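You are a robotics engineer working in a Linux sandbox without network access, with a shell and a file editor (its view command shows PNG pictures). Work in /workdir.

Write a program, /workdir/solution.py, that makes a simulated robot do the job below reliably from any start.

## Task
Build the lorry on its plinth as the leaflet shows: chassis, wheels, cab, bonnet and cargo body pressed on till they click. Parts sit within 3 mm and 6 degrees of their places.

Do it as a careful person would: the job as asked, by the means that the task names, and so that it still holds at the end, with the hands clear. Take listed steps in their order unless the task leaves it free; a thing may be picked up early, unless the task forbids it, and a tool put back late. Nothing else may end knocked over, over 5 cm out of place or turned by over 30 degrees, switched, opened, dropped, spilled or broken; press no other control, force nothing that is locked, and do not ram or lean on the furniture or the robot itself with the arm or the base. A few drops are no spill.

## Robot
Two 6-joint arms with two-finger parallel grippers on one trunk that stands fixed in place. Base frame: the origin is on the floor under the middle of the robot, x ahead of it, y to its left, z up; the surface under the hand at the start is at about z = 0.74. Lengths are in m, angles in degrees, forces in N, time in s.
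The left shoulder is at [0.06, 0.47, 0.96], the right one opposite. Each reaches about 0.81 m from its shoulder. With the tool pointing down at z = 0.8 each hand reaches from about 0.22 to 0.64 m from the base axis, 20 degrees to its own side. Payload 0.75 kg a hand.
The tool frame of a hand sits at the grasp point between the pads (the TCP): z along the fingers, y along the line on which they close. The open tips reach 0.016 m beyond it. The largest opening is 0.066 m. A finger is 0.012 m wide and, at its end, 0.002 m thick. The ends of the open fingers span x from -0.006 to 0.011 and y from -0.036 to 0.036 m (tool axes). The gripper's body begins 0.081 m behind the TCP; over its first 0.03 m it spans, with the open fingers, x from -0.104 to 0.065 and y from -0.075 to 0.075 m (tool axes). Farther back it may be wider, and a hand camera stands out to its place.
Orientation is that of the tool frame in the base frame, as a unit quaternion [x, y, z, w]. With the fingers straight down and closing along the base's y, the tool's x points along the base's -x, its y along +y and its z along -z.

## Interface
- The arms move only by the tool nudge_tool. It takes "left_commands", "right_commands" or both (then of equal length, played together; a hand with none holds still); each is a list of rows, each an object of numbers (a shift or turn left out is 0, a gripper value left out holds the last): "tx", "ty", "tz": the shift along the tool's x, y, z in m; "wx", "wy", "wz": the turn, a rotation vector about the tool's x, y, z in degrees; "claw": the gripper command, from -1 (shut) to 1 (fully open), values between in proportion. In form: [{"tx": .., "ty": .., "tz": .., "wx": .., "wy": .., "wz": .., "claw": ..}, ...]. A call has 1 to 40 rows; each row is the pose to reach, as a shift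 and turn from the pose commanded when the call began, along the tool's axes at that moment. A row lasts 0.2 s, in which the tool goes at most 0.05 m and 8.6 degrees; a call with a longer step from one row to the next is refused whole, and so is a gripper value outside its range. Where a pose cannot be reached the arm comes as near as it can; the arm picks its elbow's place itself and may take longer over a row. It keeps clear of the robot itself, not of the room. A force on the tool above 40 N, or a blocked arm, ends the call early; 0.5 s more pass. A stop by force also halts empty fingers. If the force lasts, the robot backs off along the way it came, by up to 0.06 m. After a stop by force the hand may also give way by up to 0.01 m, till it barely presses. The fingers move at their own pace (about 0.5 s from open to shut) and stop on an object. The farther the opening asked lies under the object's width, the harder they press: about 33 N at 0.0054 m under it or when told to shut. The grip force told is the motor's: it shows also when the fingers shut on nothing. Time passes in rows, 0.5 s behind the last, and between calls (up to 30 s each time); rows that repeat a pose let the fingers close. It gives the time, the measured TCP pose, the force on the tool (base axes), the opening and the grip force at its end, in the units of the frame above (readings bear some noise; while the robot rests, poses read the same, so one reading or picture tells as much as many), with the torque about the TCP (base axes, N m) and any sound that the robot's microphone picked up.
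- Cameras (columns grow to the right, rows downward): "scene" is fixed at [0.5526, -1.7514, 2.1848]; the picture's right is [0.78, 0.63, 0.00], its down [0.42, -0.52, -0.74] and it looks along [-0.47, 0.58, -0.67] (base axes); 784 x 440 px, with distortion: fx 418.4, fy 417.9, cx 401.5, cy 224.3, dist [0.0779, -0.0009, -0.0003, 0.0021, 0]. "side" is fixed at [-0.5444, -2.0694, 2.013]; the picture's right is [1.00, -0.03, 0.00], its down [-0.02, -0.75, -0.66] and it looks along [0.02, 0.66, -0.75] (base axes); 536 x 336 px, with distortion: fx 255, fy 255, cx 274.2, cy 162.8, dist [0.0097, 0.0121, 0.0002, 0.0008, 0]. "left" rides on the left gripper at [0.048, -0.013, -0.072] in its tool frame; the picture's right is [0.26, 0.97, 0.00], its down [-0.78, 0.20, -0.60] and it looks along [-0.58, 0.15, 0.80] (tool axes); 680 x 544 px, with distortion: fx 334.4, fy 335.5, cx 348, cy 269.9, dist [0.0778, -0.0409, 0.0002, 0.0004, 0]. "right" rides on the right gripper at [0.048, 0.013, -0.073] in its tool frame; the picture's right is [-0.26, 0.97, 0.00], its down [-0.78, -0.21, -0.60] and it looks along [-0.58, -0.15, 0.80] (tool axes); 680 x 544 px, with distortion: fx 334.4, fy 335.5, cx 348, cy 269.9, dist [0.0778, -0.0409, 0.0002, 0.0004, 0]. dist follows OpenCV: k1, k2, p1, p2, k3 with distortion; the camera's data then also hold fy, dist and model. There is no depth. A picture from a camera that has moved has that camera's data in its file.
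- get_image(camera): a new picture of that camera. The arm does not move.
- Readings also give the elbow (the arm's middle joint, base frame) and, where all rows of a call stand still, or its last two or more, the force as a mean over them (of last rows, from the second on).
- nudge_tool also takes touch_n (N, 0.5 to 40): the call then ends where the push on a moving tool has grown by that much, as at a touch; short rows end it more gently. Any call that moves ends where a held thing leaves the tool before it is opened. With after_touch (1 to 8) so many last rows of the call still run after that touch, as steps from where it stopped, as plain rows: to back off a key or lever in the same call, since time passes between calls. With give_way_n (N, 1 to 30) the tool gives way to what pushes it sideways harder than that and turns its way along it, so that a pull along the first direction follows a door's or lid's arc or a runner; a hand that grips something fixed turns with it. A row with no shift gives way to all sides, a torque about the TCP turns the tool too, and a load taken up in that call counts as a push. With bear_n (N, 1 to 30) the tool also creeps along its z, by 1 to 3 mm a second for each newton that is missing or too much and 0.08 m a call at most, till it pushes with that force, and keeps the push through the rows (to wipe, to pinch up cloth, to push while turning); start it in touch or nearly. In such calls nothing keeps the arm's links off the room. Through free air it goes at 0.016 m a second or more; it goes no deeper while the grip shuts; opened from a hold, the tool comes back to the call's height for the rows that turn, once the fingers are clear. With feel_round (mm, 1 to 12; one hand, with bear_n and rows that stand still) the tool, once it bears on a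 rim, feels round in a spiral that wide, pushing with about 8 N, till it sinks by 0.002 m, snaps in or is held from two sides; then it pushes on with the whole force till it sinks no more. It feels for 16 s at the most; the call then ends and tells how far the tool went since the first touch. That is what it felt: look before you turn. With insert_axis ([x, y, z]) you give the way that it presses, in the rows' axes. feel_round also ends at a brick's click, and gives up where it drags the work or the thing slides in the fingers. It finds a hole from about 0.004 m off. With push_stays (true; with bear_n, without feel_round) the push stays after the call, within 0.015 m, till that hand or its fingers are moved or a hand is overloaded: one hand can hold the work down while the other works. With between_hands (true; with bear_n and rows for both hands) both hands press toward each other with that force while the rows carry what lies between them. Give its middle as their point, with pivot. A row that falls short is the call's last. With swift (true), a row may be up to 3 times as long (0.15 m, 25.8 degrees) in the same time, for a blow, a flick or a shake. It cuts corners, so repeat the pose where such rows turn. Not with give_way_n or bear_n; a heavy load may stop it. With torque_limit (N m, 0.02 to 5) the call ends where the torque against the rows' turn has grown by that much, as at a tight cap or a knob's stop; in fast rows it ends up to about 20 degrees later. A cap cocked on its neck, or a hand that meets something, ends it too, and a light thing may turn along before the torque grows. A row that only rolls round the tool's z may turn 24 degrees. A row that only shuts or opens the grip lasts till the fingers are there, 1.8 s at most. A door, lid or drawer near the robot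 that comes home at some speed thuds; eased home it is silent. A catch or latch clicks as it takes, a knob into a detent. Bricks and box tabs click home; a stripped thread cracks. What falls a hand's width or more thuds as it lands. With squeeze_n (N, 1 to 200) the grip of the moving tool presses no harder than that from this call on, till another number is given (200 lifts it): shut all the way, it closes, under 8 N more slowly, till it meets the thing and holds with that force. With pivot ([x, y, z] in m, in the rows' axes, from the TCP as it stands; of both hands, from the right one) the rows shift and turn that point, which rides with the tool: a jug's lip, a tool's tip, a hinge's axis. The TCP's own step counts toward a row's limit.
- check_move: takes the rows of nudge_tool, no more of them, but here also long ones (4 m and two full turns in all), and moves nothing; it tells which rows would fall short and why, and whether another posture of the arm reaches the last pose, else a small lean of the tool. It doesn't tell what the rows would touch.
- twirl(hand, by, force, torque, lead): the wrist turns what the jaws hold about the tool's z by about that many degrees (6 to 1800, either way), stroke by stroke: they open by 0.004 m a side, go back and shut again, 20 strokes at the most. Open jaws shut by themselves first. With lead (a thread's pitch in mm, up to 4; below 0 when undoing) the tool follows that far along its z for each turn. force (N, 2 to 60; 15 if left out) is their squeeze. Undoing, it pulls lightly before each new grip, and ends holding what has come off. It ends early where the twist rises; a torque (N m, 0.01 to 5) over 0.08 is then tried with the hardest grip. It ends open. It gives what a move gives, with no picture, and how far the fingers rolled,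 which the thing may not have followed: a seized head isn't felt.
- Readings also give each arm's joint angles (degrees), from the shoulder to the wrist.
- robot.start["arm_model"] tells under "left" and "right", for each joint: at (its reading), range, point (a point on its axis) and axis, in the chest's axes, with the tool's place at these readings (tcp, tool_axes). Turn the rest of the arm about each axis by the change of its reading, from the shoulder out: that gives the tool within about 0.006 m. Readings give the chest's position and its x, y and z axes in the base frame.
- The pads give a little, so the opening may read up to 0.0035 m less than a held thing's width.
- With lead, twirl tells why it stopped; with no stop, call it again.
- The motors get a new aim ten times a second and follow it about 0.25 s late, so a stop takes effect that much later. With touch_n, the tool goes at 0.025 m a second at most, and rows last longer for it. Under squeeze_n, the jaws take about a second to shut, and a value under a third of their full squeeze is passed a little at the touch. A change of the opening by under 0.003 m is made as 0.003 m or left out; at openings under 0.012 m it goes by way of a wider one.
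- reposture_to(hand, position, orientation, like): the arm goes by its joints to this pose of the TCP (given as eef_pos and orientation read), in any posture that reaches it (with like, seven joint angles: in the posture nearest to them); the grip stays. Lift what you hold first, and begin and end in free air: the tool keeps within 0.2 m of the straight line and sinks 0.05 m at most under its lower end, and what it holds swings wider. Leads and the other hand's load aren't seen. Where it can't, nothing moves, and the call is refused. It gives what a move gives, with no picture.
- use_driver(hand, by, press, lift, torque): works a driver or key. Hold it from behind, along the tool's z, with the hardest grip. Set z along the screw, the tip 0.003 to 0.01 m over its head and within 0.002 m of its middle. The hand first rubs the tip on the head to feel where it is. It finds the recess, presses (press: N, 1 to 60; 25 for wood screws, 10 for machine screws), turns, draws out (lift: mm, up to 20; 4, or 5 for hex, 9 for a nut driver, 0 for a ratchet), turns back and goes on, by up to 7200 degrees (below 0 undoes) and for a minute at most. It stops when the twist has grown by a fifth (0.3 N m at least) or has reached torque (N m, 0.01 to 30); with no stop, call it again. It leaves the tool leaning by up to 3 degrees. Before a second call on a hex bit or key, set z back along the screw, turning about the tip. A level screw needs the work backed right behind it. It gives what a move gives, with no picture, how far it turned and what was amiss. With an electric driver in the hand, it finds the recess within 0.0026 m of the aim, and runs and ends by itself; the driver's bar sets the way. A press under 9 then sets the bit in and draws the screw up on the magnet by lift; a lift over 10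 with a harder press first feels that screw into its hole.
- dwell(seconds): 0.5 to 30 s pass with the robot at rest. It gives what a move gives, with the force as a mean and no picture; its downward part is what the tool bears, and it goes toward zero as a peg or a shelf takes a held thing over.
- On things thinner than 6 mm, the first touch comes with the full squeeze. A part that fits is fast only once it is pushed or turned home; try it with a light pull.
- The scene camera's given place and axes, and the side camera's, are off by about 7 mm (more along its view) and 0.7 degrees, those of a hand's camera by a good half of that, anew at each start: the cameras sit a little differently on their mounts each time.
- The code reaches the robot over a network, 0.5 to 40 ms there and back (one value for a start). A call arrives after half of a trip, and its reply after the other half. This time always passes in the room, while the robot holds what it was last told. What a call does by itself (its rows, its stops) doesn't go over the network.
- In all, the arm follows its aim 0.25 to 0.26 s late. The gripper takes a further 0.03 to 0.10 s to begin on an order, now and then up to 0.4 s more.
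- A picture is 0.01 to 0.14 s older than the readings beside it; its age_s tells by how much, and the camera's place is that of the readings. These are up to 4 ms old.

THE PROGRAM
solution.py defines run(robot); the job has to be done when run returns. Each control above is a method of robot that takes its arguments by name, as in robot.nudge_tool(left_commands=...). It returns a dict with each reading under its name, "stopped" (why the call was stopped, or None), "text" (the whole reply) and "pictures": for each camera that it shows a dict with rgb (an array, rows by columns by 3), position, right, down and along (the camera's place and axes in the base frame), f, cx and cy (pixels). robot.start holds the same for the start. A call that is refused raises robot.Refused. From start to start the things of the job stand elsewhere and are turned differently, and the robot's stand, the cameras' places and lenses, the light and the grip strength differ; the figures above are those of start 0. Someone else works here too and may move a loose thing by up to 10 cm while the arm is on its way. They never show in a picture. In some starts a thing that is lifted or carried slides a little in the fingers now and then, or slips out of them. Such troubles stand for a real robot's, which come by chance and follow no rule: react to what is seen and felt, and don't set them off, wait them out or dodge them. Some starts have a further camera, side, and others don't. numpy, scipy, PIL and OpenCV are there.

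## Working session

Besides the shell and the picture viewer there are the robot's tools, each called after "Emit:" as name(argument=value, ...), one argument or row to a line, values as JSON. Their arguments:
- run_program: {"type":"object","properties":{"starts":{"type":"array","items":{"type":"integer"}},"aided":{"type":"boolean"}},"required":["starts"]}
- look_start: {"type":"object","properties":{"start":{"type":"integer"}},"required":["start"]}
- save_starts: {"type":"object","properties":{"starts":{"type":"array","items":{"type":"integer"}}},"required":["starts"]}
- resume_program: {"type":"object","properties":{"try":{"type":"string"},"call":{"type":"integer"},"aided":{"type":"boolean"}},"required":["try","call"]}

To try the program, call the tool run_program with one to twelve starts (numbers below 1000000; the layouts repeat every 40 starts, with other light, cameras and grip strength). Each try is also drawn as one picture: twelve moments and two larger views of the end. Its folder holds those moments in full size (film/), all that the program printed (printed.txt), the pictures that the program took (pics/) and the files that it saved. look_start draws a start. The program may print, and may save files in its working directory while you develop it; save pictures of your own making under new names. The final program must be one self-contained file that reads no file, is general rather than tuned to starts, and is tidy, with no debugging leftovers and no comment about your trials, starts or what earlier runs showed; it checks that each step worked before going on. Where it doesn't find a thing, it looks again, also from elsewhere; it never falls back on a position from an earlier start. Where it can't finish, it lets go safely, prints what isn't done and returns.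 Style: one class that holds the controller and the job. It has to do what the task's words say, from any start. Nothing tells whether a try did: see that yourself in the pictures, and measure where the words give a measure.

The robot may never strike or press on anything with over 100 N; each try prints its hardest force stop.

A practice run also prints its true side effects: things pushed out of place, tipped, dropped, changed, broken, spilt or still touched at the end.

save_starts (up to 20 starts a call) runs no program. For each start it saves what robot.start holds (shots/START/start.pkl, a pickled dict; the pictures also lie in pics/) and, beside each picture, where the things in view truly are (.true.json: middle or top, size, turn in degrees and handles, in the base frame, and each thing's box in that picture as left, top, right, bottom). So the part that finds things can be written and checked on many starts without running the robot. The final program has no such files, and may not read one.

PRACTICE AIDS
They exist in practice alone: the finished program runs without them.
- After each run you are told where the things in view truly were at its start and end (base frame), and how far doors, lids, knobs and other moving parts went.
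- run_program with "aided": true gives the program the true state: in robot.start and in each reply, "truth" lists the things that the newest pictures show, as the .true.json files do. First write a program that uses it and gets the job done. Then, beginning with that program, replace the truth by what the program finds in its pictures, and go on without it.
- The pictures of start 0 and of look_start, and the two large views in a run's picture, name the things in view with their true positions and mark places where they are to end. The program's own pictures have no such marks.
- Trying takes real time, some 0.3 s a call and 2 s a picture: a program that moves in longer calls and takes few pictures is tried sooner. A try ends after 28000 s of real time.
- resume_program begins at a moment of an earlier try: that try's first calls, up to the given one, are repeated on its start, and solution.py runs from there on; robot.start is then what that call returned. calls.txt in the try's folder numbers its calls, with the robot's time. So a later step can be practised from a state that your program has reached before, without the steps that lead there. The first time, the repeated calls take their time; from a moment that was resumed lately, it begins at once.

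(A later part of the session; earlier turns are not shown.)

```bash
cd /workdir && wc -l src/*.py && cat src/i_job.py
```

```text
   175 src/a_geo.py
   156 src/b_parts.py
   158 src/c_see.py
   175 src/d_arm.py
   320 src/e_state.py
   250 src/f_find.py
   293 src/g_move.py
   200 src/h_plan.py
   603 src/i_job.py
  2330 total

    # ------------------------------------------------------------ pressing and sliding

    def touch(self, arm, T, normal, opening=0.0):
        """Brings the fingertips to just before a surface, where T would touch it."""
        self.open_freely(arm, opening)
        self.travel(arm, self.joints(arm, pose(normal * 0.006 + Z * LIFT) @ T))
        before = self.where(self.plinth)
        self.observe([arm], WIDE_FIT)
        T = self.where(self.plinth) @ inverse(before) @ T
        self.settle(arm, pose(normal * 0.005) @ T, 0.001)
        self.observe([arm])
        self.settle(arm, pose(normal * 0.001) @ T, 0.001)

    def withdraw(self, arm, normal):
        self.relax(arm)
        self.follow(arm, self.line(arm, pose(normal * 0.005) @ self.tool(arm)), 0.3, learn=False)
        self.back_off(arm)

    def best_poke(self, arms, points, normal):
        """The handiest arm and pose to press on one of some (point, cost) pairs; None if there is none."""
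        options = [(cost + extra, arm, T) for arm in arms for point, extra in points
                   for cost, T in [self.fingertip_pose(arm, point, normal)] if np.isfinite(cost)]
        return min(options, key=lambda option: option[0])[1:] if options else None

    def poke(self, arms, points, normal, forces):
        """Presses with the fingertips on one of some (point, cost) pairs; returns the arm, still pressing."""
        for arm in arms:
            if len(arms) > 1 or arm.adrift:
                self.park(arm)
        arm, T = self.best_poke(arms, points, normal) or self.fail('no way to press')
        self.touch(arm, T, normal)
        self.push(arm, -normal, TIP_CORNERS.mean(0), forces)
        return arm

    def bracing(self, index):
        """Where the chassis, or else the plinth, can be held down so that a wheel's push shifts neither."""
        wheel = np.array(STEPS[index][1]) / 1000
        spots = [(apply(self.where(self.parts[0]), (x, 0, 0.024)), x, 0) for x in (-0.118, -0.065, 0.028, 0.08, 0.104)]
        spots += [(apply(self.plinth.T, (x, -0.058 * np.sign(wheel[1]), 0.0117)), x, 2.5)
                  for x in (-0.14, -0.055, -0.025, 0.005, 0.04, 0.135)]
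        return [(point, cost + 12 * abs(x - wheel[0])) for point, x, cost in spots]

    def riders(self, slab):
        """A slab with all that stands on it."""
        loose = [part for part in self.parts if part.found and part.parent is None]
        return [slab] + [part for part in self.parts if self.rides(part, slab)] + [
            part for part in loose if (np.abs(apply(inverse(slab.T), self.middle(part))[:2]) < slab.form.high[:2]).all()]

    def slides_freely(self, slab, goal):
        rim = slab.form.points[(slab.form.solid == 0) & (slab.form.points[:, 2] < 0.001) & (slab.form.lottery < 0.2)]
        way = np.array([slab.T @ step(gap(slab.T, goal) * share) for share in np.linspace(0, 1, 6)])
        gaps = clearance([self.platform] + self.items(self.riders(slab)), way, rim + Z * 0.005, 0.0, 0.013)
        return gaps.min() > gaps[0] - 0.003

    def slide(self, slab, goal, hands):
        """Slides a slab to a pose with hands that hold or touch it: (arm, tool pose in its axes, steady force) each."""
        start, motion, riders = slab.T, gap(slab.T, goal), self.riders(slab)
        shares = np.linspace(0, 1, int(np.linalg.norm(motion[:3]) / 0.005) + 4)
        way = start @ np.array([step(motion * share) for share in shares])
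        drag = unit(goal[:3, 3] - start[:3, 3]) * DRAGS[slab is self.plinth] / len(hands)
        slab.sure, slab.slid = False, True
        try:
            for poses, press, pull in ((way[:1], 0.5, 0), (way[:1], 1, 0.5), (way[1:], 1, 1), (way[-1:], 0.5, 0.3)):
                self.drive([(arm, self.track(arm, self.joints(arm, poses @ hold), 9, force * press + drag * pull)[0])
                            for arm, hold, force in hands])
        finally:
            moved = np.mean([gap(start, self.tool(arm) @ inverse(hold)) for arm, hold, _ in hands], 0)
            for body in riders:
                if body.parent is None:
                    body.T = start @ step(moved * [1, 1, 0, 0, 0, 1]) @ inverse(start) @ body.T
            self.note('slid', gap(goal, slab.T))

    def shove(self, mat, goal):
        """Slides a mat to a pose, held by its edges between the fingertips of both hands."""
        self.make_way(None)
        riders, half, best = self.riders(mat), mat.form.highs[0], (np.inf, None)
        normals = [mat.T[:3, 1] * arm.side for arm in self.arms]
        for x in (0, 0.03, -0.03, -0.06, 0.06, -0.1, -0.14):
            if x * x / half[1] < best[0] - 2.5:
                costs, tools = zip(*[self.fingertip_pose(
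                    arm, apply(mat.T, (x, half[1] * arm.side, half[2] * 0.58)), normal, riders, goal @ inverse(mat.T))
                    for arm, normal in zip(self.arms, normals)])
                best = min(best, (sum(costs) + x * x / half[1], tools), key=lambda option: option[0])
        holds = [inverse(mat.T) @ T for T in best[1] or self.fail('no way to take hold of the ' + mat.kind)]
        for arm, hold, normal in zip(self.arms, holds, normals):
            self.touch(arm, mat.T @ hold, normal)
        self.slide(mat, goal, [(arm, hold, -normal * SQUEEZE) for arm, hold, normal in zip(self.arms, holds, normals)])
        for arm, normal in zip(self.arms, normals):
            self.withdraw(arm, normal)
        self.make_way(None)
        self.find_slab(mat, riders)

    def tow(self, goal):
        """Drags the plinth to a pose by the middle of its chassis, bearing down a little lest that spring off."""
        plinth, chassis, ends = self.plinth, self.parts[0], []
        for plinth.T in (goal, plinth.T):
            ends.append(self.both_ratings(chassis, self.where(chassis), Z * LIFT, PICK_PLAY))
        grasp = self.best_grasp(chassis, *ends)
        arm = grasp.arm if np.isfinite(grasp.cost) else self.fail('no way to tow the plinth')
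        self.note(f'tow {arm.name} {grasp.cost:.1f}', gap(plinth.T, goal))
        self.make_way(arm)
        self.shake(plinth, *SLIDE / 5)
        self.clasp(chassis, grasp)
        try:
            self.slide(plinth, goal, [(arm, inverse(plinth.T) @ self.tool(arm), -Z * BEARING)])
            self.relax(arm, -Z * BEARING / 2)
        finally:
            self.release(arm, chassis)
        self.find_slab(plinth)
        self.note('found', gap(goal, plinth.T))
        self.press_again()

    def push_back(self):
        """Pushes the plinth toward where it came from, with the open fingertips against the lorry's bumper."""
        plinth, motion = self.plinth, gap(self.plinth.T, self.plinth.home)
        veer = np.clip(motion[5], -motion[0], motion[0])
        aside = np.clip(motion[1], *motion[0] * (veer / 2 + np.array([-SIDEWAYS, SIDEWAYS])))
        goal, normal = plinth.T @ step(np.array([motion[0], aside, 0, 0, 0, veer])), -plinth.T[:3, 0]
        tools = np.array([self.where(self.parts[0]) @ pose(BUMPER, turn(Y, -lean) @ turn(X, 180)) @ pose(-FINGER_EDGE)
                          for lean in (4, 9, 14)])
        costs = np.array([np.maximum(*[self.awkwardness(arm, T @ tools, Z * LIFT) for T in (np.eye(4), goal @ inverse(plinth.T))])
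                          - 300 * self.room(arm, self.joints(arm, pose(normal * 0.006) @ tools), PUSHING_WIDTH, self.obstacles())
                          for arm in self.arms])
        a, k = np.unravel_index(costs.argmin(), costs.shape)
        arm, hold = self.arms[a] if np.isfinite(costs[a, k]) else self.fail('no way to push'), inverse(plinth.T) @ tools[k]
        self.note(f'push back {arm.name} {np.round(costs, 1).tolist()}', gap(plinth.T, goal))
        self.make_way(arm)
        self.touch(arm, plinth.T @ hold, normal, PUSHING_WIDTH)
        self.slide(plinth, goal, [(arm, hold, -Z * 2)])
        self.withdraw(arm, normal)
        self.find_slab(plinth)
        self.note('found', gap(goal, plinth.T))

    def find_slab(self, slab, riders=()):
        """Finds the plinth or a mat again after it has moved, and takes the loose things on it along."""
        arm, start, loose = self.free_arm(slab.T[:3, 3]), slab.T, [body for body in riders[1:] if body.parent is None]
        for body in loose:
            body.hidden = True
        slab.sure = False
        for along, turned in SPOT_VIEWS:
            if not self.face(arm, slab.T[:3, 3], sights_along(np.array(along) * [1, arm.side, 1], 0.36), turned):
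                continue
            if slab.sure:
                self.observe([arm], WIDE_FIT)
                break
            self.doubt(slab, (15, 15, 0.1), (0.02, 0.02, 5))
            views = self.observe([arm], WIDEST_FIT)
            if slab.score < GOOD_FIT:
                slab.T = self.match_slab(views[0], slab, PAINTS[slab.form.paints[0]], start[:3, 3], 0.12)
                self.doubt(slab, (15, 15, 0.1), (0.02, 0.02, 5))
                self.observe([arm], WIDEST_FIT, [slab])
            slab.sure = slab.score > GOOD_FIT - 0.05
        for body in loose:
            body.T, body.hidden = slab.T @ inverse(start) @ body.T, False
            self.doubt(body, (2, 2, 1), (1, 1, 3))
        self.park(arm)

    # ------------------------------------------------------------ handling parts

    def carrier(self, index):
        return self.parts[CARRIERS[index]] if index else self.plinth

    def place(self, index):
        """Where a part belongs, reckoned from the body that carries it."""
        nominal = [pose(np.array(place) / 1000, turn(X, angle)) for _, place, angle, _ in STEPS] + [np.eye(4)]
        return self.where(self.carrier(index)) @ inverse(nominal[CARRIERS[index]]) @ nominal[index]

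    def misfit(self, index):
        """How far a part is from its place: sideways, in height and in degrees."""
        body = self.parts[index]
        place, middle = self.place(index), pose(centre(body.form))
        errors = np.array([gap(place @ twin @ middle, self.where(body) @ middle) for twin in body.form.grasps.twins])
        errors[:, 5] *= body.kind not in ROUND
        error = errors[np.linalg.norm(errors[:, 3:], axis=1).argmin()]
        return np.linalg.norm(error[:2]), error[2], np.degrees(np.linalg.norm(error[3:]))

    def widest(self, arm, body, T, width, play):
        """The widest opening, up to some play, with which the fingers clear all but a part on their way to T."""
        q, others = self.joints(arm, T @ pose(np.outer([0, 0.012, 0.025, HOVER], -Z))), self.limbs(self.other(arm))
        shares = np.array([1, 0.7, 0.5, 0.35, 0.2])
        gaps = np.array([self.room(arm, q, opening_for(width, play * share), self.obstacles([body] * (share < 0.6)) + others).min()
                         for share in shares.tolist()])
        return opening_for(width, play * shares[np.argmax(gaps > np.minimum(0.001 + 0.001 * shares, gaps.max() - 0.0002))])

    def make_way(self, worker):
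        """Parks the arms, but for the one that is about to work."""
        for arm in self.arms:
            if arm is not worker or arm.adrift:
                self.park(arm)

    def clasp(self, body, grasp):
        """Closes a hand on a part that lies somewhere, is fitted or is held out by the other hand."""
        arm, body.T, giver = grasp.arm, body.T @ grasp.start, self.other(grasp.arm)
        sink = Z * 0.001 * (np.ptp(np.vstack(body.form.corners) @ body.T[2, :3]) < 0.008 and not giver.held)

        def target(back):
            return pose(-sink) @ self.where(body) @ grasp.tool @ pose(-Z * back)

        self.open_freely(arm, self.widest(arm, body, pose(sink) @ target(0), grasp.width, 0.012))
        self.travel(arm, self.joints(arm, target(HOVER)))
        if giver.held:
            self.fade(arm, 60)
            self.observe([giver, arm], WIDEST_FIT)
        elif not body.fitted:
            self.doubt(body, (3, 3, 1), (2, 2, 4))
        for back, schedule, least in ((0.02, WIDE_FIT, 0.27), (0, FINE_FIT, 0.24), (0, FINE_FIT, 0.12)):
            expected, body.score = self.middle(body), 0.35
            self.observe([arm] + [giver] * bool(giver.held), schedule)
            if body.score < least or np.linalg.norm(self.middle(body) - expected) > 0.012:
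                body.found = body.sure = bool(giver.held) or body.fitted
                self.plinth.sure &= not body.fitted
                self.fail('the ' + body.kind + ' is not where it was')
            if not self.settle(arm, target(back), 0.0015):
                body.sure = False
                self.fail('the fingers cannot get at the ' + body.kind)
        self.open_to(arm, 0)
        if abs(arm.width - grasp.width + 0.0012) > min(0.004, 0.55 * grasp.width):
            body.sure = False
            self.open_to(arm, opening_for(grasp.width, 0.004))
            self.fail('the fingers missed the ' + body.kind)
        arm.grip = grasp.width

    def seize(self, body, grasp):
        self.clasp(body, grasp)
        self.attach(body, grasp.arm)
        body.T = inverse(grasp.tool @ inverse(step(gap(inverse(body.T), grasp.tool) * [1, 0, 1, 0, 1, 0])))

    def release(self, arm, body):
        self.open_to(arm, self.widest(arm, body, self.tool(arm), arm.grip, 0.006))
        self.follow(arm, self.line(arm, self.tool(arm) @ pose(-Z * HOVER)), 0.4)

    def hand_over(self, body, grasp):
        """Passes a part to the other hand, which takes it by the given grasp."""
        giver = self.other(grasp.arm)
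        cost, T = self.meeting(body, giver, inverse(body.T), grasp.start @ grasp.tool)
        self.travel(giver, self.joints(giver, T) if np.isfinite(cost) else self.fail('the hands cannot meet'))
        self.inspect([giver])
        second = (grasp.start @ grasp.tool)[None]
        if np.isinf(self.crowding(inverse(body.T), giver.grip - 0.002, second, np.array([grasp.width - 0.002]))):
            self.fail('the ' + body.kind + ' sits badly in the fingers')
        self.seize(body, grasp)
        self.doubt(body, (1, 0.2, 1), 2)
        self.release(giver, body)
        self.inspect([grasp.arm, giver])
        self.park(giver)

    def holding(self, arm):
        return arm.width > max(arm.grip - 0.006, 0.3 * arm.grip)

    def inspect(self, eyes, share=1.0):
        """Looks how the part sits in the first of some hands after it may have slipped, and where the plinth is."""
        arm, body = eyes[0], eyes[0].held
        if not self.holding(arm):
            raise RuntimeError('the ' + body.kind + ' has slipped out')
        self.shake(body, *SLIP * share / 4)
        self.shake(self.plinth, *SLIDE * share / 10)
        self.fade(arm, 10 * share)
        self.observe(eyes, WIDE_FIT, [body, self.plinth])

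    def check_grip(self, arm, poses):
        """Makes sure that the hand can take these poses."""
        q = self.joints(arm, np.array(poses))
        if joint_room(q).min() < -3 or self.room(arm, q, arm.width, self.obstacles([arm.held])).min() < -0.0025:
< truncated lines 276-340 >
...."""
        arm = eyes[0]
        self.check_grip(arm, [self.aim(index, arm, twin, level * share) for share in (0, 0.5, 1)])
        free = self.settle(arm, self.aim(index, arm, twin, level + 0.004), 0.001)
        self.observe(eyes, FINE_FIT, [arm.held] * (arm.held.score > 0.3))
        self.note('before', gap(self.place(index) @ twin, self.where(arm.held)))
        if not free or arm.held.score < 0.17:
            self.fail('the ' + arm.held.kind + ' has caught on something')
        self.settle(arm, self.aim(index, arm, twin, level + 0.004), 0.0015)

    def lower(self, index, eyes, twin):
        """Takes the held part down any passage and then onto its pegs or into its slot, or till it clicks."""
        arm, body, snaps = eyes[0], self.parts[index], self.snaps
        depth, slack = STEPS[index][3] / 1000, 0.002 * (index in CLICKS)
        end, pegs, *shift = np.array(PASSAGES.get(index, (0, STEPS[index][3]))) / 1000
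        stages = [(depth, end, (0.004,) * 3), (pegs, slack, (0.0025, 0.0035, max(pegs - slack - 0.003, 0.0035)))]
        for top, level, tolerances in stages[not end:]:
            for go, tolerance in enumerate(tolerances):
                if go or top == depth or any(shift):
                    self.line_up(index, eyes, twin, top)
                up = self.place(index)[:3, 2]
                self.creep(arm, self.aim(index, arm, twin, level), body.T[:3, 3], -up, top - level)
                self.inspect(eyes, 0.5)
                self.note('crept', gap(self.place(index) @ twin, self.where(body)))
                body.clicked = index in CLICKS and self.snaps > snaps
                if body.clicked:
                    return
                if self.height(index) < level + tolerance:
                    break
                self.follow(arm, self.line(arm, pose(up * (top + 0.006 - self.height(index))) @ self.tool(arm)), 0.2, learn=False)
                self.inspect(eyes)
            else:
                self.fail('the ' + body.kind + ' does not go down')
        if slack and self.misfit(index)[2] > 4:
            self.follow(arm, self.line(arm, self.aim(index, arm, twin, self.height(index))), 0.2, learn=False)

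    def press_home(self, index, eyes=()):
        """Presses a part on till it clicks: in the grip of the first of some hands, or else with a fingertip."""
        body, up = self.parts[index], self.place(index)[:3, 2]
        arms, helper = self.arms, None
        if body.kind == 'wheel':
            arms = eyes[:1] or [self.left if up[1] > 0 else self.right]
            eyes, helper = eyes[:1], self.other(arms[0])
            if not eyes:
                self.park(arms[0])
            self.poke([helper], self.bracing(index), Z, BRACE_FORCES)
        snaps = self.snaps
        if eyes:
            self.push(eyes[0], -up, body.T[:3, 3], CLICK_FORCES[:-2])
            self.relax(eyes[0], -up * 4)
            self.inspect(eyes)
            self.let_go(eyes, self.carrier(index))
        else:
            points = apply(self.where(body), np.array(CLICKS[index]) / 1000)
            arm = self.poke(arms, [(point, 2 * k) for k, point in enumerate(points)], up, CLICK_FORCES)
            self.withdraw(arm, up)
            self.shake(body, 1, 1)
            self.shake(self.plinth, *SLIDE / 5)
            self.observe([arm], WIDE_FIT, [self.plinth])
        body.clicked |= self.snaps > snaps
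        if helper:
            self.withdraw(helper, Z)
            self.park(helper)

    def press_again(self):
        """Presses clicked parts on again while one is known to have sprung off, from the fingers' place then outward."""
        def distance(index):
            return cKDTree(apply(self.where(self.parts[index]), self.parts[index].form.points)).query(self.sprung)[0].min()

        def all_home():
            return self.snaps - self.pops >= len(clicked)

        clicked = [index for index in CLICKS if self.parts[index].clicked]
        for index in [] if all_home() else sorted(clicked, key=distance):
            if not all_home():
                self.note(f'again {index}')
            self.persist(lambda: self.press_home(index), all_home, 1)
        self.undone += [] if all_home() else ['pressing home a part that sprang off']
        self.pops = self.snaps - len(clicked)

    def insert(self, index, grasp):
        arm, body = grasp.arm, self.parts[index]
        eyes = self.hover(index, arm, grasp.end)
        self.lower(index, eyes, grasp.end)
        central = index in CLICKS and not body.clicked and np.linalg.norm(apply(inverse(body.T), PINCH_POINT)[:2]) < 0.012
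        if central and (body.kind != 'wheel' or self.best_poke([self.other(arm)], self.bracing(index), Z)):
            self.press_home(index, eyes)
        else:
            self.let_go(eyes, self.carrier(index))

    def seated(self, index, slack=0.0):
        aside, height, angle = self.misfit(index)
        return self.parts[index].score > 0.25 and aside < 0.0022 and abs(height) < 0.002 + slack and angle < 4.5

    def confirm(self, index):
        """Checks a part that was let go at its place, from more sides if it looks wrong, and gets its click."""
        body, slack = self.parts[index], 0.004 * (index in CLICKS)
        for attempt in range(3):
            self.press_again()
            if not body.clicked and not self.seated(index, slack):
                if self.plinth.score < GOOD_FIT:
                    self.find_slab(self.plinth)
                self.doubt(body, 3, 5)
                self.look_round(self.middle(body), 0.2)
            if attempt == 2 or not slack or body.clicked or not self.seated(index, slack):
                break
            self.press_home(index)
        self.note(f'result {np.round(np.array(self.misfit(index)) * [1e3, 1e3, 1], 1)} score {body.score:.2f} click {body.clicked}')
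        if not body.clicked and not self.seated(index, -slack / 4):
            body.found = body.sure = body.score > 0.35
            body.refused = body.found
            self.fail('the ' + body.kind + ' is not seated')
        body.T, body.fitted = inverse(self.where(body.parent)) @ self.place(index), True
        self.doubt(body, 0.4, (0.6, 0.6, 1))

    def station(self, index):
        """Where to tow the plinth before a step, so that it is in reach but well on the table; None if it may stay."""
        def stretch(T):
            return np.linalg.norm(apply(T, X * 0.085)[:2] - [0.06, 0.47])

        here, home, (limit, overhang) = self.plinth.T, self.plinth.home, TOWS.get(index, (0, 0))
        if index not in TOWS or stretch(here) < limit and here[0, 3] > NEAREST_STATION - 0.01:
            return None
        x = max(self.table[1][0, 3] - overhang, NEAREST_STATION)
        stations = [pose((x, home[1, 3] + aside, TABLE), turn(Z, yaw)) for aside in np.arange(-3, 9) * 0.005 for yaw in (-4, 0, 4)
                    if np.hypot(max(x - home[0, 3], 0), abs(aside) - SIDEWAYS * max(home[0, 3] - x, 0)) < 0.028]
        stations.sort(key=lambda T: max(stretch(T), limit - 0.015) + 0.1 * abs(T[1, 3] - home[1, 3]) + 0.05 * abs(T[1, 0]))
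        station = next((T for T in stations if self.slides_freely(self.plinth, T)), here)
        return station if np.linalg.norm(apply(station, X * 0.085) - apply(here, X * 0.085)) > 0.008 else None

    def draw_mat(self, parts):
        """Draws the right mat nearer if one of these parts lies on it out of reach; tells whether it did."""
        mat = self.mats[1]

        def reach(body, shift):
            grasps = body.form.grasps
            tools = pose(shift) @ body.T @ grasps.twins @ grasps.tools[:, None]
            return min((self.awkwardness(arm, tools, Z * LIFT).min(1) + grasps.costs).min() for arm in self.arms)

        parts = [body for body in self.riders(mat)[1:] if any(body is part for part in parts)]
        for shift in np.outer([0, 0.04, 0.06, 0.08], -X):
            parts = [body for body in parts if reach(body, shift) > AWKWARD - 1]
            if not parts:
                break
        goal = pose(shift) @ mat.T
        if shift.any() and goal[0, 3] > mat.home[0, 3] - 0.1 and self.slides_freely(mat, goal):
            self.shove(mat, goal)
            return True
        return False

    def dislodge(self, body):
        """Pushes a part that no hand can grasp to where it lies more freely."""
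        T, middle, options = self.where(body), self.middle(body), []
        points, others = apply(T, body.form.points[body.form.lottery < 0.25]), self.obstacles([body])
        middle[2] = min(middle[2], points[:, 2].min() + 0.008)
        for way in about(Z, np.arange(0, 360, 30)) @ X:
            point = middle + way * (cast([(body.form, T)], middle - way * 0.2, way[None]).t[0] - 0.2)
            gaps = clearance(others, pose(np.outer(np.arange(7), way) / 100 + Z * 0.004), points, 0.0, 0.002)
            for count in (3, 6):
                shift = pose(way * count / 100)
                goal = apply(shift, middle)
                if np.isfinite(point).all() and gaps[:count + 1].min() > gaps[0] - 0.002 and goal[0] > self.table[1][0, 3] - 0.17:
                    costs = [rating.costs.min() for rating in self.both_ratings(body, shift @ T, Z * LIFT, PICK_PLAY)]
                    options.append((min(*costs, 10 + 20 * np.hypot(goal[0] - 0.35, abs(goal[1]) - 0.3)), point, way, shift))
        for _, point, way, shift in sorted(options, key=lambda option: option[0]):
            for arm in self.arms[::1 if point[1] > 0 else -1]:
                cost, tool = self.fingertip_pose(arm, point, -way, [body], shift)
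                if np.isfinite(cost):
                    self.make_way(arm)
                    self.touch(arm, tool, -way)
                    body.T, body.found, body.sure = shift @ body.T, False, False
                    self.follow(arm, self.line(arm, shift @ self.tool(arm)), 0.2, learn=False)
                    return self.withdraw(arm, -way)
        self.fail('no way to grasp the ' + body.kind)

    def fit(self, index):
        """One go at a step: it ends with the part fitted, or lying better for the next go."""
        body = self.parts[index]
        if not self.plinth.sure:
            self.find_slab(self.plinth)
        for mat in self.mats:
            if mat.seen > 200 and mat.score < 0.2:
                self.find_slab(mat, self.riders(mat))
        if not body.sure:
            self.locate(body)
        if self.seated(index, 0.004 * (index in CLICKS)) and not body.refused:
            self.attach(body, self.carrier(index))
            return self.confirm(index)
        goal = self.place(index)
        out = goal[:3, 2] * (STEPS[index][3] / 1000 + 0.015)
        aside, height, _ = self.misfit(index)
        lift = out if aside < 0.008 and abs(height) < np.linalg.norm(out) else Z * LIFT
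        starts, ends = self.both_ratings(body, self.where(body), lift, PICK_PLAY), self.both_ratings(body, goal, out, DROP_PLAY)
        grasp = self.plan(body, starts, ends)
        self.note(f'plan {grasp.arm.name} {grasp.cost:.1f} regrasp {grasp.stop is not None} hands {bool(grasp.onward) + bool(grasp.onward and grasp.onward.onward)}', gap(np.eye(4), grasp.tool))
        if not np.isfinite(grasp.cost):
            body.sure = False
            if all(np.isinf(rating.costs).all() for rating in ends):
                self.fail('the place of the ' + body.kind + ' is out of reach')
            return self.draw_mat([body]) or self.dislodge(body)
        self.make_way(grasp.arm)
        alike = np.linalg.norm(body.form.grasps.tools - grasp.tool, axis=(1, 2)) < 0.45
        body.shunned, body.clicked, body.refused = body.shunned + 0.7 * alike, False, False
        self.seize(body, grasp)
        self.follow(grasp.arm, self.line(grasp.arm, pose(lift) @ self.tool(grasp.arm)), 0.4)
        while grasp.onward:
            grasp = grasp.onward
            self.hand_over(body, grasp)
        if grasp.stop is not None:
            return self.set_down(grasp.arm, grasp.stop @ grasp.end)
        self.insert(index, grasp)
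        self.confirm(index)

    def recover(self):
        """After a setback: frees the hands, puts down what they hold and takes them out of the way."""
        for arm in self.arms:
            if arm.held and not self.holding(arm):
                arm.held.found = arm.held.sure = False
                self.attach(arm.held, None)
            if np.abs(arm.q - PARK).max() > 4:
                with suppress(RuntimeError):
                    self.relax(arm)
                    self.back_off(arm)
        for arm in sorted(self.arms, key=lambda arm: bool(arm.held)):
            self.park(arm)
            if arm.held:
                self.set_aside(arm)
                self.park(arm)

    def attempt(self, action):
        """Tells whether an action went without a setback."""
        try:
            action()
        except (RuntimeError, ValueError, self.robot.Refused) as setback:
            self.setback(setback)
            return False
        return True

    def persist(self, action, done, goes):
        """Repeats an action, recovering from its setbacks, until it is done or the goes are used up."""
        for _ in range(goes):
            if done() or not (self.attempt(action) or any(self.attempt(self.recover) for _ in range(3))):
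                break
        return done()

    @staticmethod
    def at_home(slab, within=0.03):
        return np.linalg.norm(gap(slab.home, slab.T)[:3]) < within

    def assemble(self):
        """Goes through the leaflet's steps for as long as they work."""
        self.persist(lambda: self.draw_mat(self.parts), lambda: False, 1)
        for index, body in enumerate(self.parts):
            if self.skips(index):
                continue
            self.tag = f'{index} {body.kind}'
            self.persist(lambda: self.tow(self.station(index)), lambda: self.station(index) is None, 2)
            if not self.persist(lambda: self.fit(index), lambda: body.fitted, 8):
                break
        self.tag = 'end'

    def build(self):
        """The whole job; prints what is left undone."""
        if not self.persist(self.survey, lambda: self.plinth and self.plinth.home is not None, 2):
            return print('Not done: the plinth and the parts were not found.')
        self.assemble()
        self.undone += [f'step {index + 1} ({body.kind})' for index, body in enumerate(self.parts) if not body.fitted]
        mat = self.mats[1]
        for slab, action in ((self.plinth, self.push_back), (mat, lambda: self.shove(mat, mat.home))):
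            if slab.slid:
                self.persist(action, lambda: self.at_home(slab) or gap(slab.T, slab.home)[0] < 0.012, 3)
                self.undone += [] if self.at_home(slab, 0.048) else ['putting back the ' + slab.kind]
        self.press_again()
        self.persist(self.recover, lambda: False, 1)
        print('Not done: ' + ', '.join(self.undone) if self.undone else 'The lorry is built.')
```

```bash
cd /workdir && sed -n 274,342p src/i_job.py; cat src/h_plan.py
```

```text
    def set_down(self, arm, stop):
        body = arm.held

        def target(level):
            return pose(Z * level) @ stop @ inverse(body.T)

        self.travel(arm, self.joints(arm, target(0.015)))
        self.inspect([arm])
        self.check_grip(arm, [target(0)])
        self.settle(arm, target(0.004), 0.0015)
        self.creep(arm, target(0), apply(body.T, centre(body.form)), -Z, 0)
        self.let_go([arm], None)
        body.sure = body.score > 0.4

    def set_aside(self, arm):
        """Puts the held part on the table, as nearly on one of its sides as the present grasp allows."""
        body, form = arm.held, arm.held.form
        turns = self.pokes @ body.T[:3, :3]
        ups = np.array([R[2] @ twin[:3, :3] for R, _ in form.rests for twin in form.grasps.twins])
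        heights = -(turns[:, 2] @ (np.vstack(form.corners) - centre(form)).T).min(1)
        stops = [pose(spot + np.outer(heights, Z), turns) @ pose(-centre(form)) for spot in self.free_spots(body)]
        stops = np.concatenate(stops or [body.home[None]])
        costs = self.awkwardness(arm, stops @ inverse(body.T), Z * LIFT) - 60 * (stops[:, 2, :3] @ ups.T).max(1) - stops[:, 2, 2]
        order = np.argsort(costs)[:min(np.isfinite(costs).sum(), 400)]
        stops = stops[order] if len(order) else self.fail('no place to put the ' + body.kind)
        gaps = [self.room(arm, self.joints(arm, stops @ inverse(body.T) @ pose(-Z * back)), opening_for(arm.grip, 0.002),
                          self.obstacles([body])) for back in (0, 0.02, HOVER)]
        self.set_down(arm, stops[np.minimum(np.min(gaps, 0), 0.001).argmax()])

    # ------------------------------------------------------------ the job

    def aim(self, index, arm, twin, level):
        """The tool's pose with the held part so far above its place, and in the middle of any passage there."""
        _, pegs, *shift = np.array(PASSAGES.get(index, (0,) * 4)) / 1000
        return self.place(index) @ pose(np.r_[np.multiply(shift, level > pegs + 0.0041), level]) @ twin @ inverse(arm.held.T)

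    def height(self, index):
        return apply(inverse(self.place(index)), self.where(self.parts[index])[:3, 3])[2]

    def hover(self, index, arm, twin):
        """Brings the held part over its place, wherever the plinth now is; returns the arms that watch it."""
        for _ in range(2):
            tool = self.aim(index, arm, twin, STEPS[index][3] / 1000 + 0.015)
            hovers = self.joints(arm, pose(np.outer([0, 0.01, 0.025, 0.045, 0.06], Z)) @ tool)
            gaps = self.room(arm, hovers, arm.width, self.obstacles([arm.held]), 0.006, arm.held)
            self.travel(arm, hovers[np.argmax(gaps - (joint_room(hovers) < -2))])
            self.inspect([arm])
            eyes = self.watch(arm, self.carrier(index), self.aim(index, arm, twin, 0))
            self.inspect(eyes, 0.5)
            if self.plinth.score > 0.35:
                return eyes
            self.find_slab(self.plinth)
        self.fail('the plinth is not where it was')

    def line_up(self, index, eyes, twin, level):
        """Brings the held part to just above a level over its place."""
        arm = eyes[0]
        self.check_grip(arm, [self.aim(index, arm, twin, level * share) for share in (0, 0.5, 1)])
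        free = self.settle(arm, self.aim(index, arm, twin, level + 0.004), 0.001)
        self.observe(eyes, FINE_FIT, [arm.held] * (arm.held.score > 0.3))
        self.note('before', gap(self.place(index) @ twin, self.where(arm.held)))
        if not free or arm.held.score < 0.17:
            self.fail('the ' + arm.held.kind + ' has caught on something')
        self.settle(arm, self.aim(index, arm, twin, level + 0.004), 0.0015)

    def lower(self, index, eyes, twin):
        """Takes the held part down any passage and then onto its pegs or into its slot, or till it clicks."""
        arm, body, snaps = eyes[0], self.parts[index], self.snaps
        depth, slack = STEPS[index][3] / 1000, 0.002 * (index in CLICKS)

    # ------------------------------------------------------------ choosing grasps

    def grasps(self, kind):
        """All tool poses, in a part's axes, that pinch it and touch it nowhere else."""
        form, rows = self.forms[kind], []
        for point, axis, width, cost in PINCHES[kind]:
            along = X if axis is Z else -Z
            turns = about(axis, np.arange(0, 360, 7.5)) @ np.array([np.cross(axis, along), axis, along]).T
            turns = np.concatenate([turns, turns @ turn(Z, 180)])
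            tools, width = pose(np.array(point) / 1000 - turns @ PINCH_POINT, turns), width / 1000
            for opening, back in ((width + 0.002, 0), (width + 0.009, 0), (width + 0.009, 0.012), (width + 0.009, 0.025)):
                points, radii = self.hand_balls(min(opening, FULL_OPENING))
                tools = tools[clearance([(form, np.eye(4))], tools, points - Z * back, radii / 2, 0.001) > 0]
            rows += [(T, width, cost) for T in tools]
        tools, widths, costs = map(np.array, zip(*rows))
        spins = np.arange(0, 360, 15 if kind in ROUND else 180 if kind in REVERSIBLE else 360)
        return Record(tools=tools, widths=widths, costs=costs, twins=pose(rotation=about(Z, spins)))

    def awkwardness(self, arm, tools, lift):
        """A cost for each of many grasping poses, from the joints' limits, the tool's slant and the table."""
        costs = np.full(tools.shape[:-2], np.inf)
        wrist = tools[..., :3, 3] - tools[..., :3, 2] * HAND - [0.06, 0.47 * arm.side, 0.96]
        above = (tools[..., 2, 2] < 0.2) & (np.linalg.norm(wrist, axis=-1) < UPPER_ARM + FOREARM)
        above[above] = tools[above][:, 2, 3] + (tools[above][:, 2, :3] @ self.hand_corners.T).min(-1) > TABLE
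        tools = tools[above]
        q = joints_for(arm.side, np.stack([tools, pose(lift) @ tools, tools @ pose(-Z * HOVER)])) - np.degrees(arm.calibration[:6])
        margins = np.minimum(q - JOINT_LOW, JOINT_HIGH - q).min(0)
        strain = (np.exp(-np.maximum(margins, 0) / [8, 8, 18, 15, 10, 10]) * [1, 1, 2, 1, 1.5, 1]).sum(-1)
        costs[above] = np.where(margins.min(-1) > 0, strain + 2 * (1 + tools[:, 2, 2]), np.inf)
        return costs

    def ratings(self, arm, body, T, lift, play):
        """For each grasp of a part posed at T: its cost, and the like-looking turn of the part that it needs."""
        grasps, items = body.form.grasps, self.obstacles([body])
        tools = T @ grasps.twins @ grasps.tools[:, None]
        costs, checked = self.awkwardness(arm, tools, lift), np.zeros(tools.shape[:2], bool)
        rows = np.arange(len(costs))
        for _ in range(6):
            twin = costs.argmin(1)
            due = np.isfinite(costs[rows, twin]) & ~checked[rows, twin]
            for width in set(grasps.widths[due]):
                k = np.flatnonzero(due & (grasps.widths == width))
                at = tools[k, twin[k]]
                way = np.stack([at, pose(lift / 3) @ at] + [at @ pose(-Z * back) for back in (0.015, 0.03, HOVER)], 1)
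                gaps = self.room(arm, self.joints(arm, way.reshape(-1, 4, 4)), opening_for(width, play), items, 0.006)
                gaps = gaps.reshape(len(k), -1).min(1)
                costs[k, twin[k]] += np.where(gaps > 0, 3 * (1 - gaps / 0.006) ** 2, np.inf)
                checked[k, twin[k]] = True
        costs[~checked] = np.inf
        return Record(costs=costs.min(1), twins=grasps.twins[costs.argmin(1)])

    def grasp(self, body, arm, k, start, end, cost):
        """One of a part's grasps, with the like-looking turns in which the part is taken up and put down."""
        grasps = body.form.grasps
        return Record(arm=arm, tool=grasps.tools[k], width=grasps.widths[k], start=start, end=end, cost=cost,
                      stop=None, onward=None)

    def best_grasp(self, body, starts, ends):
        """The cheapest grasp of either arm, given both arms' ratings at the start and at the end."""
        totals = np.array([start.costs + end.costs for start, end in zip(starts, ends)])
        totals += body.form.grasps.costs + body.shunned
        a, k = np.unravel_index(totals.argmin(), totals.shape)
        return self.grasp(body, self.arms[a], k, starts[a].twins[k], ends[a].twins[k], totals[a, k])

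    def both_ratings(self, body, T, lift, play):
        return [self.ratings(arm, body, T, lift, play) for arm in self.arms]

    def free_spots(self, body):
        """A few level places, well within an arm's reach, with room to set a part down."""
        grid, radius = pixel_grid((0.28, -0.56), (0.6, 0.6), 0.02), body.form.size / 2
        levels = np.array([self.ground(grid + way * radius * 0.8) for way in unit(pixel_grid((-1, -1), (2, 2), 1))])
        points = np.c_[grid, levels[0] + 0.017]
        others = [(other.form, self.where(other)) for other in self.parts if other.found and other is not body]
        stands = [(self.forms[arm.name + ' stands'], mat.T) for arm, mat in zip(self.arms, self.mats)]
        gaps = clearance(others + stands, pose(points), np.zeros((1, 3)), radius, 0.05)
        inside = np.abs(grid[:, 0] - self.table[1][0, 3]) < 0.17 - radius
        good = (np.ptp(levels, axis=0) == 0) & (levels[0] < TABLE + 0.01) & (gaps > 0.004) & inside
        spots, reaches = [], [np.linalg.norm(grid - [0.06, 0.47 * arm.side], axis=1) for arm in self.arms]
        for stretch in (np.maximum(*reaches) * 3, *np.abs(np.subtract(reaches, 0.4))):
            worth = np.where(good, gaps - 0.25 * stretch, -np.inf)
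            for _ in range(3):
                if np.isfinite(worth.max()):
                    spots.append(points[worth.argmax()] - Z * 0.017)
                    worth[np.linalg.norm(grid - spots[-1][:2], axis=1) < 0.06] = -np.inf
        return spots

    def stops(self, body):
        """Poses in which a part can be set down on the table."""
        form, spots, poses = body.form, self.free_spots(body), []
        for R, height in form.rests:
            turns = about(Z, np.arange(0, 360, 360 if body.kind in ROUND and abs(R[2, 2]) > 0.9 else 15)) @ R
            poses += [T for spot in spots for T in pose(spot + Z * height, turns) @ pose(-centre(form))]
        return np.array(poses)

    def crowding(self, first, width, seconds, widths):
        """A cost for each of many grasps of a second hand, from how near it comes to a first one on the same part."""
        items, gaps = self.fingers(first, width + 0.003) + [(self.forms['hand'], first)], np.zeros(len(seconds))
        for other in set(widths):
            k = np.flatnonzero((widths == other) & (seconds[:, :3, 2] @ first[:3, 2] < 0.4))
            gaps[k] = clearance(items, seconds[k], *self.hand_balls(other + 0.003), 0.008)
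        return np.where(gaps > 0.002, 4 * (1 - gaps / 0.008) ** 2, np.inf)

    def meeting(self, body, giver, first, second):
        """The cost and the giver's pose of the best place in the air where a part passes from one grasp to another."""
        taker, across, items = self.other(giver), inverse(first) @ second, self.obstacles([body])
        tools, costs = giver.offers
        costs = costs + self.awkwardness(taker, tools @ across, 0 * Z)
        costs += 1.5 * (np.abs(tools[:, 1, 3] - self.plinth.T[1, 3]) < 0.1)
        order = np.argsort(costs)[:min(np.isfinite(costs).sum(), 200)]
        if not len(order):
            return np.inf, None
        tools, load = tools[order], Record(T=inverse(first), form=body.form)
        gaps = [self.room(arm, self.joints(arm, T @ pose(-Z * back)), 0.04, items, 0.025, held)
                for arm, T, held in ((giver, tools, load), (taker, tools @ across, None)) for back in (0, HOVER)]
        costs = np.where(np.min(gaps, 0) > 0.02, costs[order], np.inf)
        return costs.min(), tools[costs.argmin()]

    def relay(self, body, starts, ends):
        """The cheapest way to a part's goal on which it passes from hand to hand, once or twice."""
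        grasps = body.form.grasps
        own, twins = grasps.costs + body.shunned, grasps.twins[::1 + 2 * (body.kind in ROUND)]
        firsts, lasts = (np.array([rating.costs + own for rating in both]) for both in (starts, ends))
        ks = np.unique(np.concatenate([shortlist(grasps.tools, costs, 22) for costs in [*firsts, *lasts]]
                                      + [shortlist(grasps.tools, own + 3 * self.random.random(len(own)), 30)]))
        seconds, widths = (twins @ grasps.tools[ks, None]).reshape(-1, 4, 4), np.repeat(grasps.widths[ks], len(twins))
        links = np.array([self.crowding(grasps.tools[k], grasps.widths[k], seconds, widths) for k in ks])
        links = np.array([links.reshape(len(ks), len(ks), -1) + HANDOVER_COST] * 2)
        firsts, lasts, checked, best = firsts[:, ks], lasts[:, ks], set(), Record(cost=np.inf)
        for _ in range(24):
            passes, chains = links.min(3), []
            for a in (0, 1):
                once = firsts[a, :, None] + passes[a]
                for totals in (once + lasts[1 - a], (once + own[ks])[..., None] + passes[1 - a] + lasts[a]):
                    chains.append((totals.min(), a, np.unravel_index(totals.argmin(), totals.shape)))
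            cost, a, chain = min(chains)
            if cost >= best.cost:
                break
            hops = [((a + n) % 2, i, j, links[(a + n) % 2, i, j].argmin())
                    for n, (i, j) in enumerate(zip(chain, chain[1:]))]
            for b, i, j, t in set(hops) - checked:
                extra = self.meeting(body, self.arms[b], grasps.tools[ks[i]], twins[t] @ grasps.tools[ks[j]])[0]
                extra = max(extra - EASY_MEETING, 0)
                links[b, i, j, t] += extra
                cost += extra
                checked.add((b, i, j, t))
            if cost < best.cost:
                best = last = self.grasp(body, self.arms[a], ks[chain[0]], starts[a].twins[ks[chain[0]]], None, cost)
                for b, _, j, t in hops:
                    last.onward = self.grasp(body, self.arms[1 - b], ks[j], twins[t], ends[1 - b].twins[ks[j]], 0)
                    last = last.onward
        return best

    def plan(self, body, starts, ends):
        """The grasp that takes a part to its goal: directly, by way of the other hand, or by way of the table."""
        grasps, best = body.form.grasps, self.best_grasp(body, starts, ends)
        if best.cost > REGRASP_COST:
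            best = min(best, self.relay(body, starts, ends), key=lambda grasp: grasp.cost)
        if best.cost < REGRASP_COST or not self.free_spots(body):
            return best
        stops, tools = self.stops(body), grasps.twins[::1 + 2 * (body.kind in ROUND)] @ grasps.tools[:, None]
        at = [np.array([self.awkwardness(arm, stop @ tools, Z * LIFT).min(1) for stop in stops]) + grasps.costs
              for arm in self.arms]

        def onward(picks, up):
            """The cost from a stop to the goal; one more stop is dear, less so upright and for an arm that gets there."""
            return np.min([(costs + np.minimum(end.costs, 40 - 10 * up + 5 * np.isinf(end.costs).all())).min(-1)
                           for costs, end in zip(picks, ends)], 0)

        totals = np.min([(costs + start.costs).min(1) for costs, start in zip(at, starts)], 0) + onward(at, stops[:, 2, 2:3])
        for k in np.argsort(totals)[:10]:
            if totals[k] + REGRASP_COST / 2 >= best.cost:
                break
            drops, picks = (self.both_ratings(body, stops[k], Z * LIFT, play) for play in (DROP_PLAY, PICK_PLAY))
            option = self.best_grasp(body, starts, drops)
            option.cost += onward([pick.costs + grasps.costs for pick in picks], stops[k, 2, 2]) + REGRASP_COST / 2
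            if option.cost < best.cost:
                best, best.stop = option, stops[k]
        return best

    def fingertip_pose(self, arm, point, normal, carried=(), shift=np.eye(4)):
        """The cost and the pose of the best way to put the shut fingertips to a surface that then moves by a shift."""
        corners = TIP_CORNERS @ np.swapaxes(self.pokes, 1, 2)
        weights = np.exp(((corners @ normal).min(1, keepdims=True) - corners @ normal) / 0.0005)
        tools = pose(point - np.einsum('nk,nki->ni', weights, corners) / weights.sum(1)[:, None], self.pokes)
        costs = np.maximum(*[self.awkwardness(arm, T @ tools, Z * LIFT) for T in (np.eye(4), shift)])
        costs += 1.5 * (1 + tools[:, :3, 2] @ normal)
        order = np.argsort(costs)[:min(np.isfinite(costs).sum(), 300)]
        if not len(order):
            return np.inf, None
        tools, costs = tools[order], costs[order]
        checks = [(pose(normal * 0.004), self.obstacles(), 0.004), (np.eye(4), self.limbs(self.other(arm)), 0.04),
                  (pose(normal * 0.006 + Z * 0.015), self.obstacles(), 0.006),
                  (pose(normal * 0.006 + Z * LIFT), self.obstacles(), 0.006)]
        if carried:
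            checks += [(step(gap(np.eye(4), shift) * share), self.obstacles(carried), 0.003) for share in (0.3, 0.6, 1)]
        for T, items, limit in checks:
            gaps = self.room(arm, self.joints(arm, T @ tools), 0.0, items, limit)
            costs += np.where(gaps > 0.3 * limit, 3 * (1 - gaps / limit) ** 2, np.inf)
        return costs.min(), tools[costs.argmin()]
```

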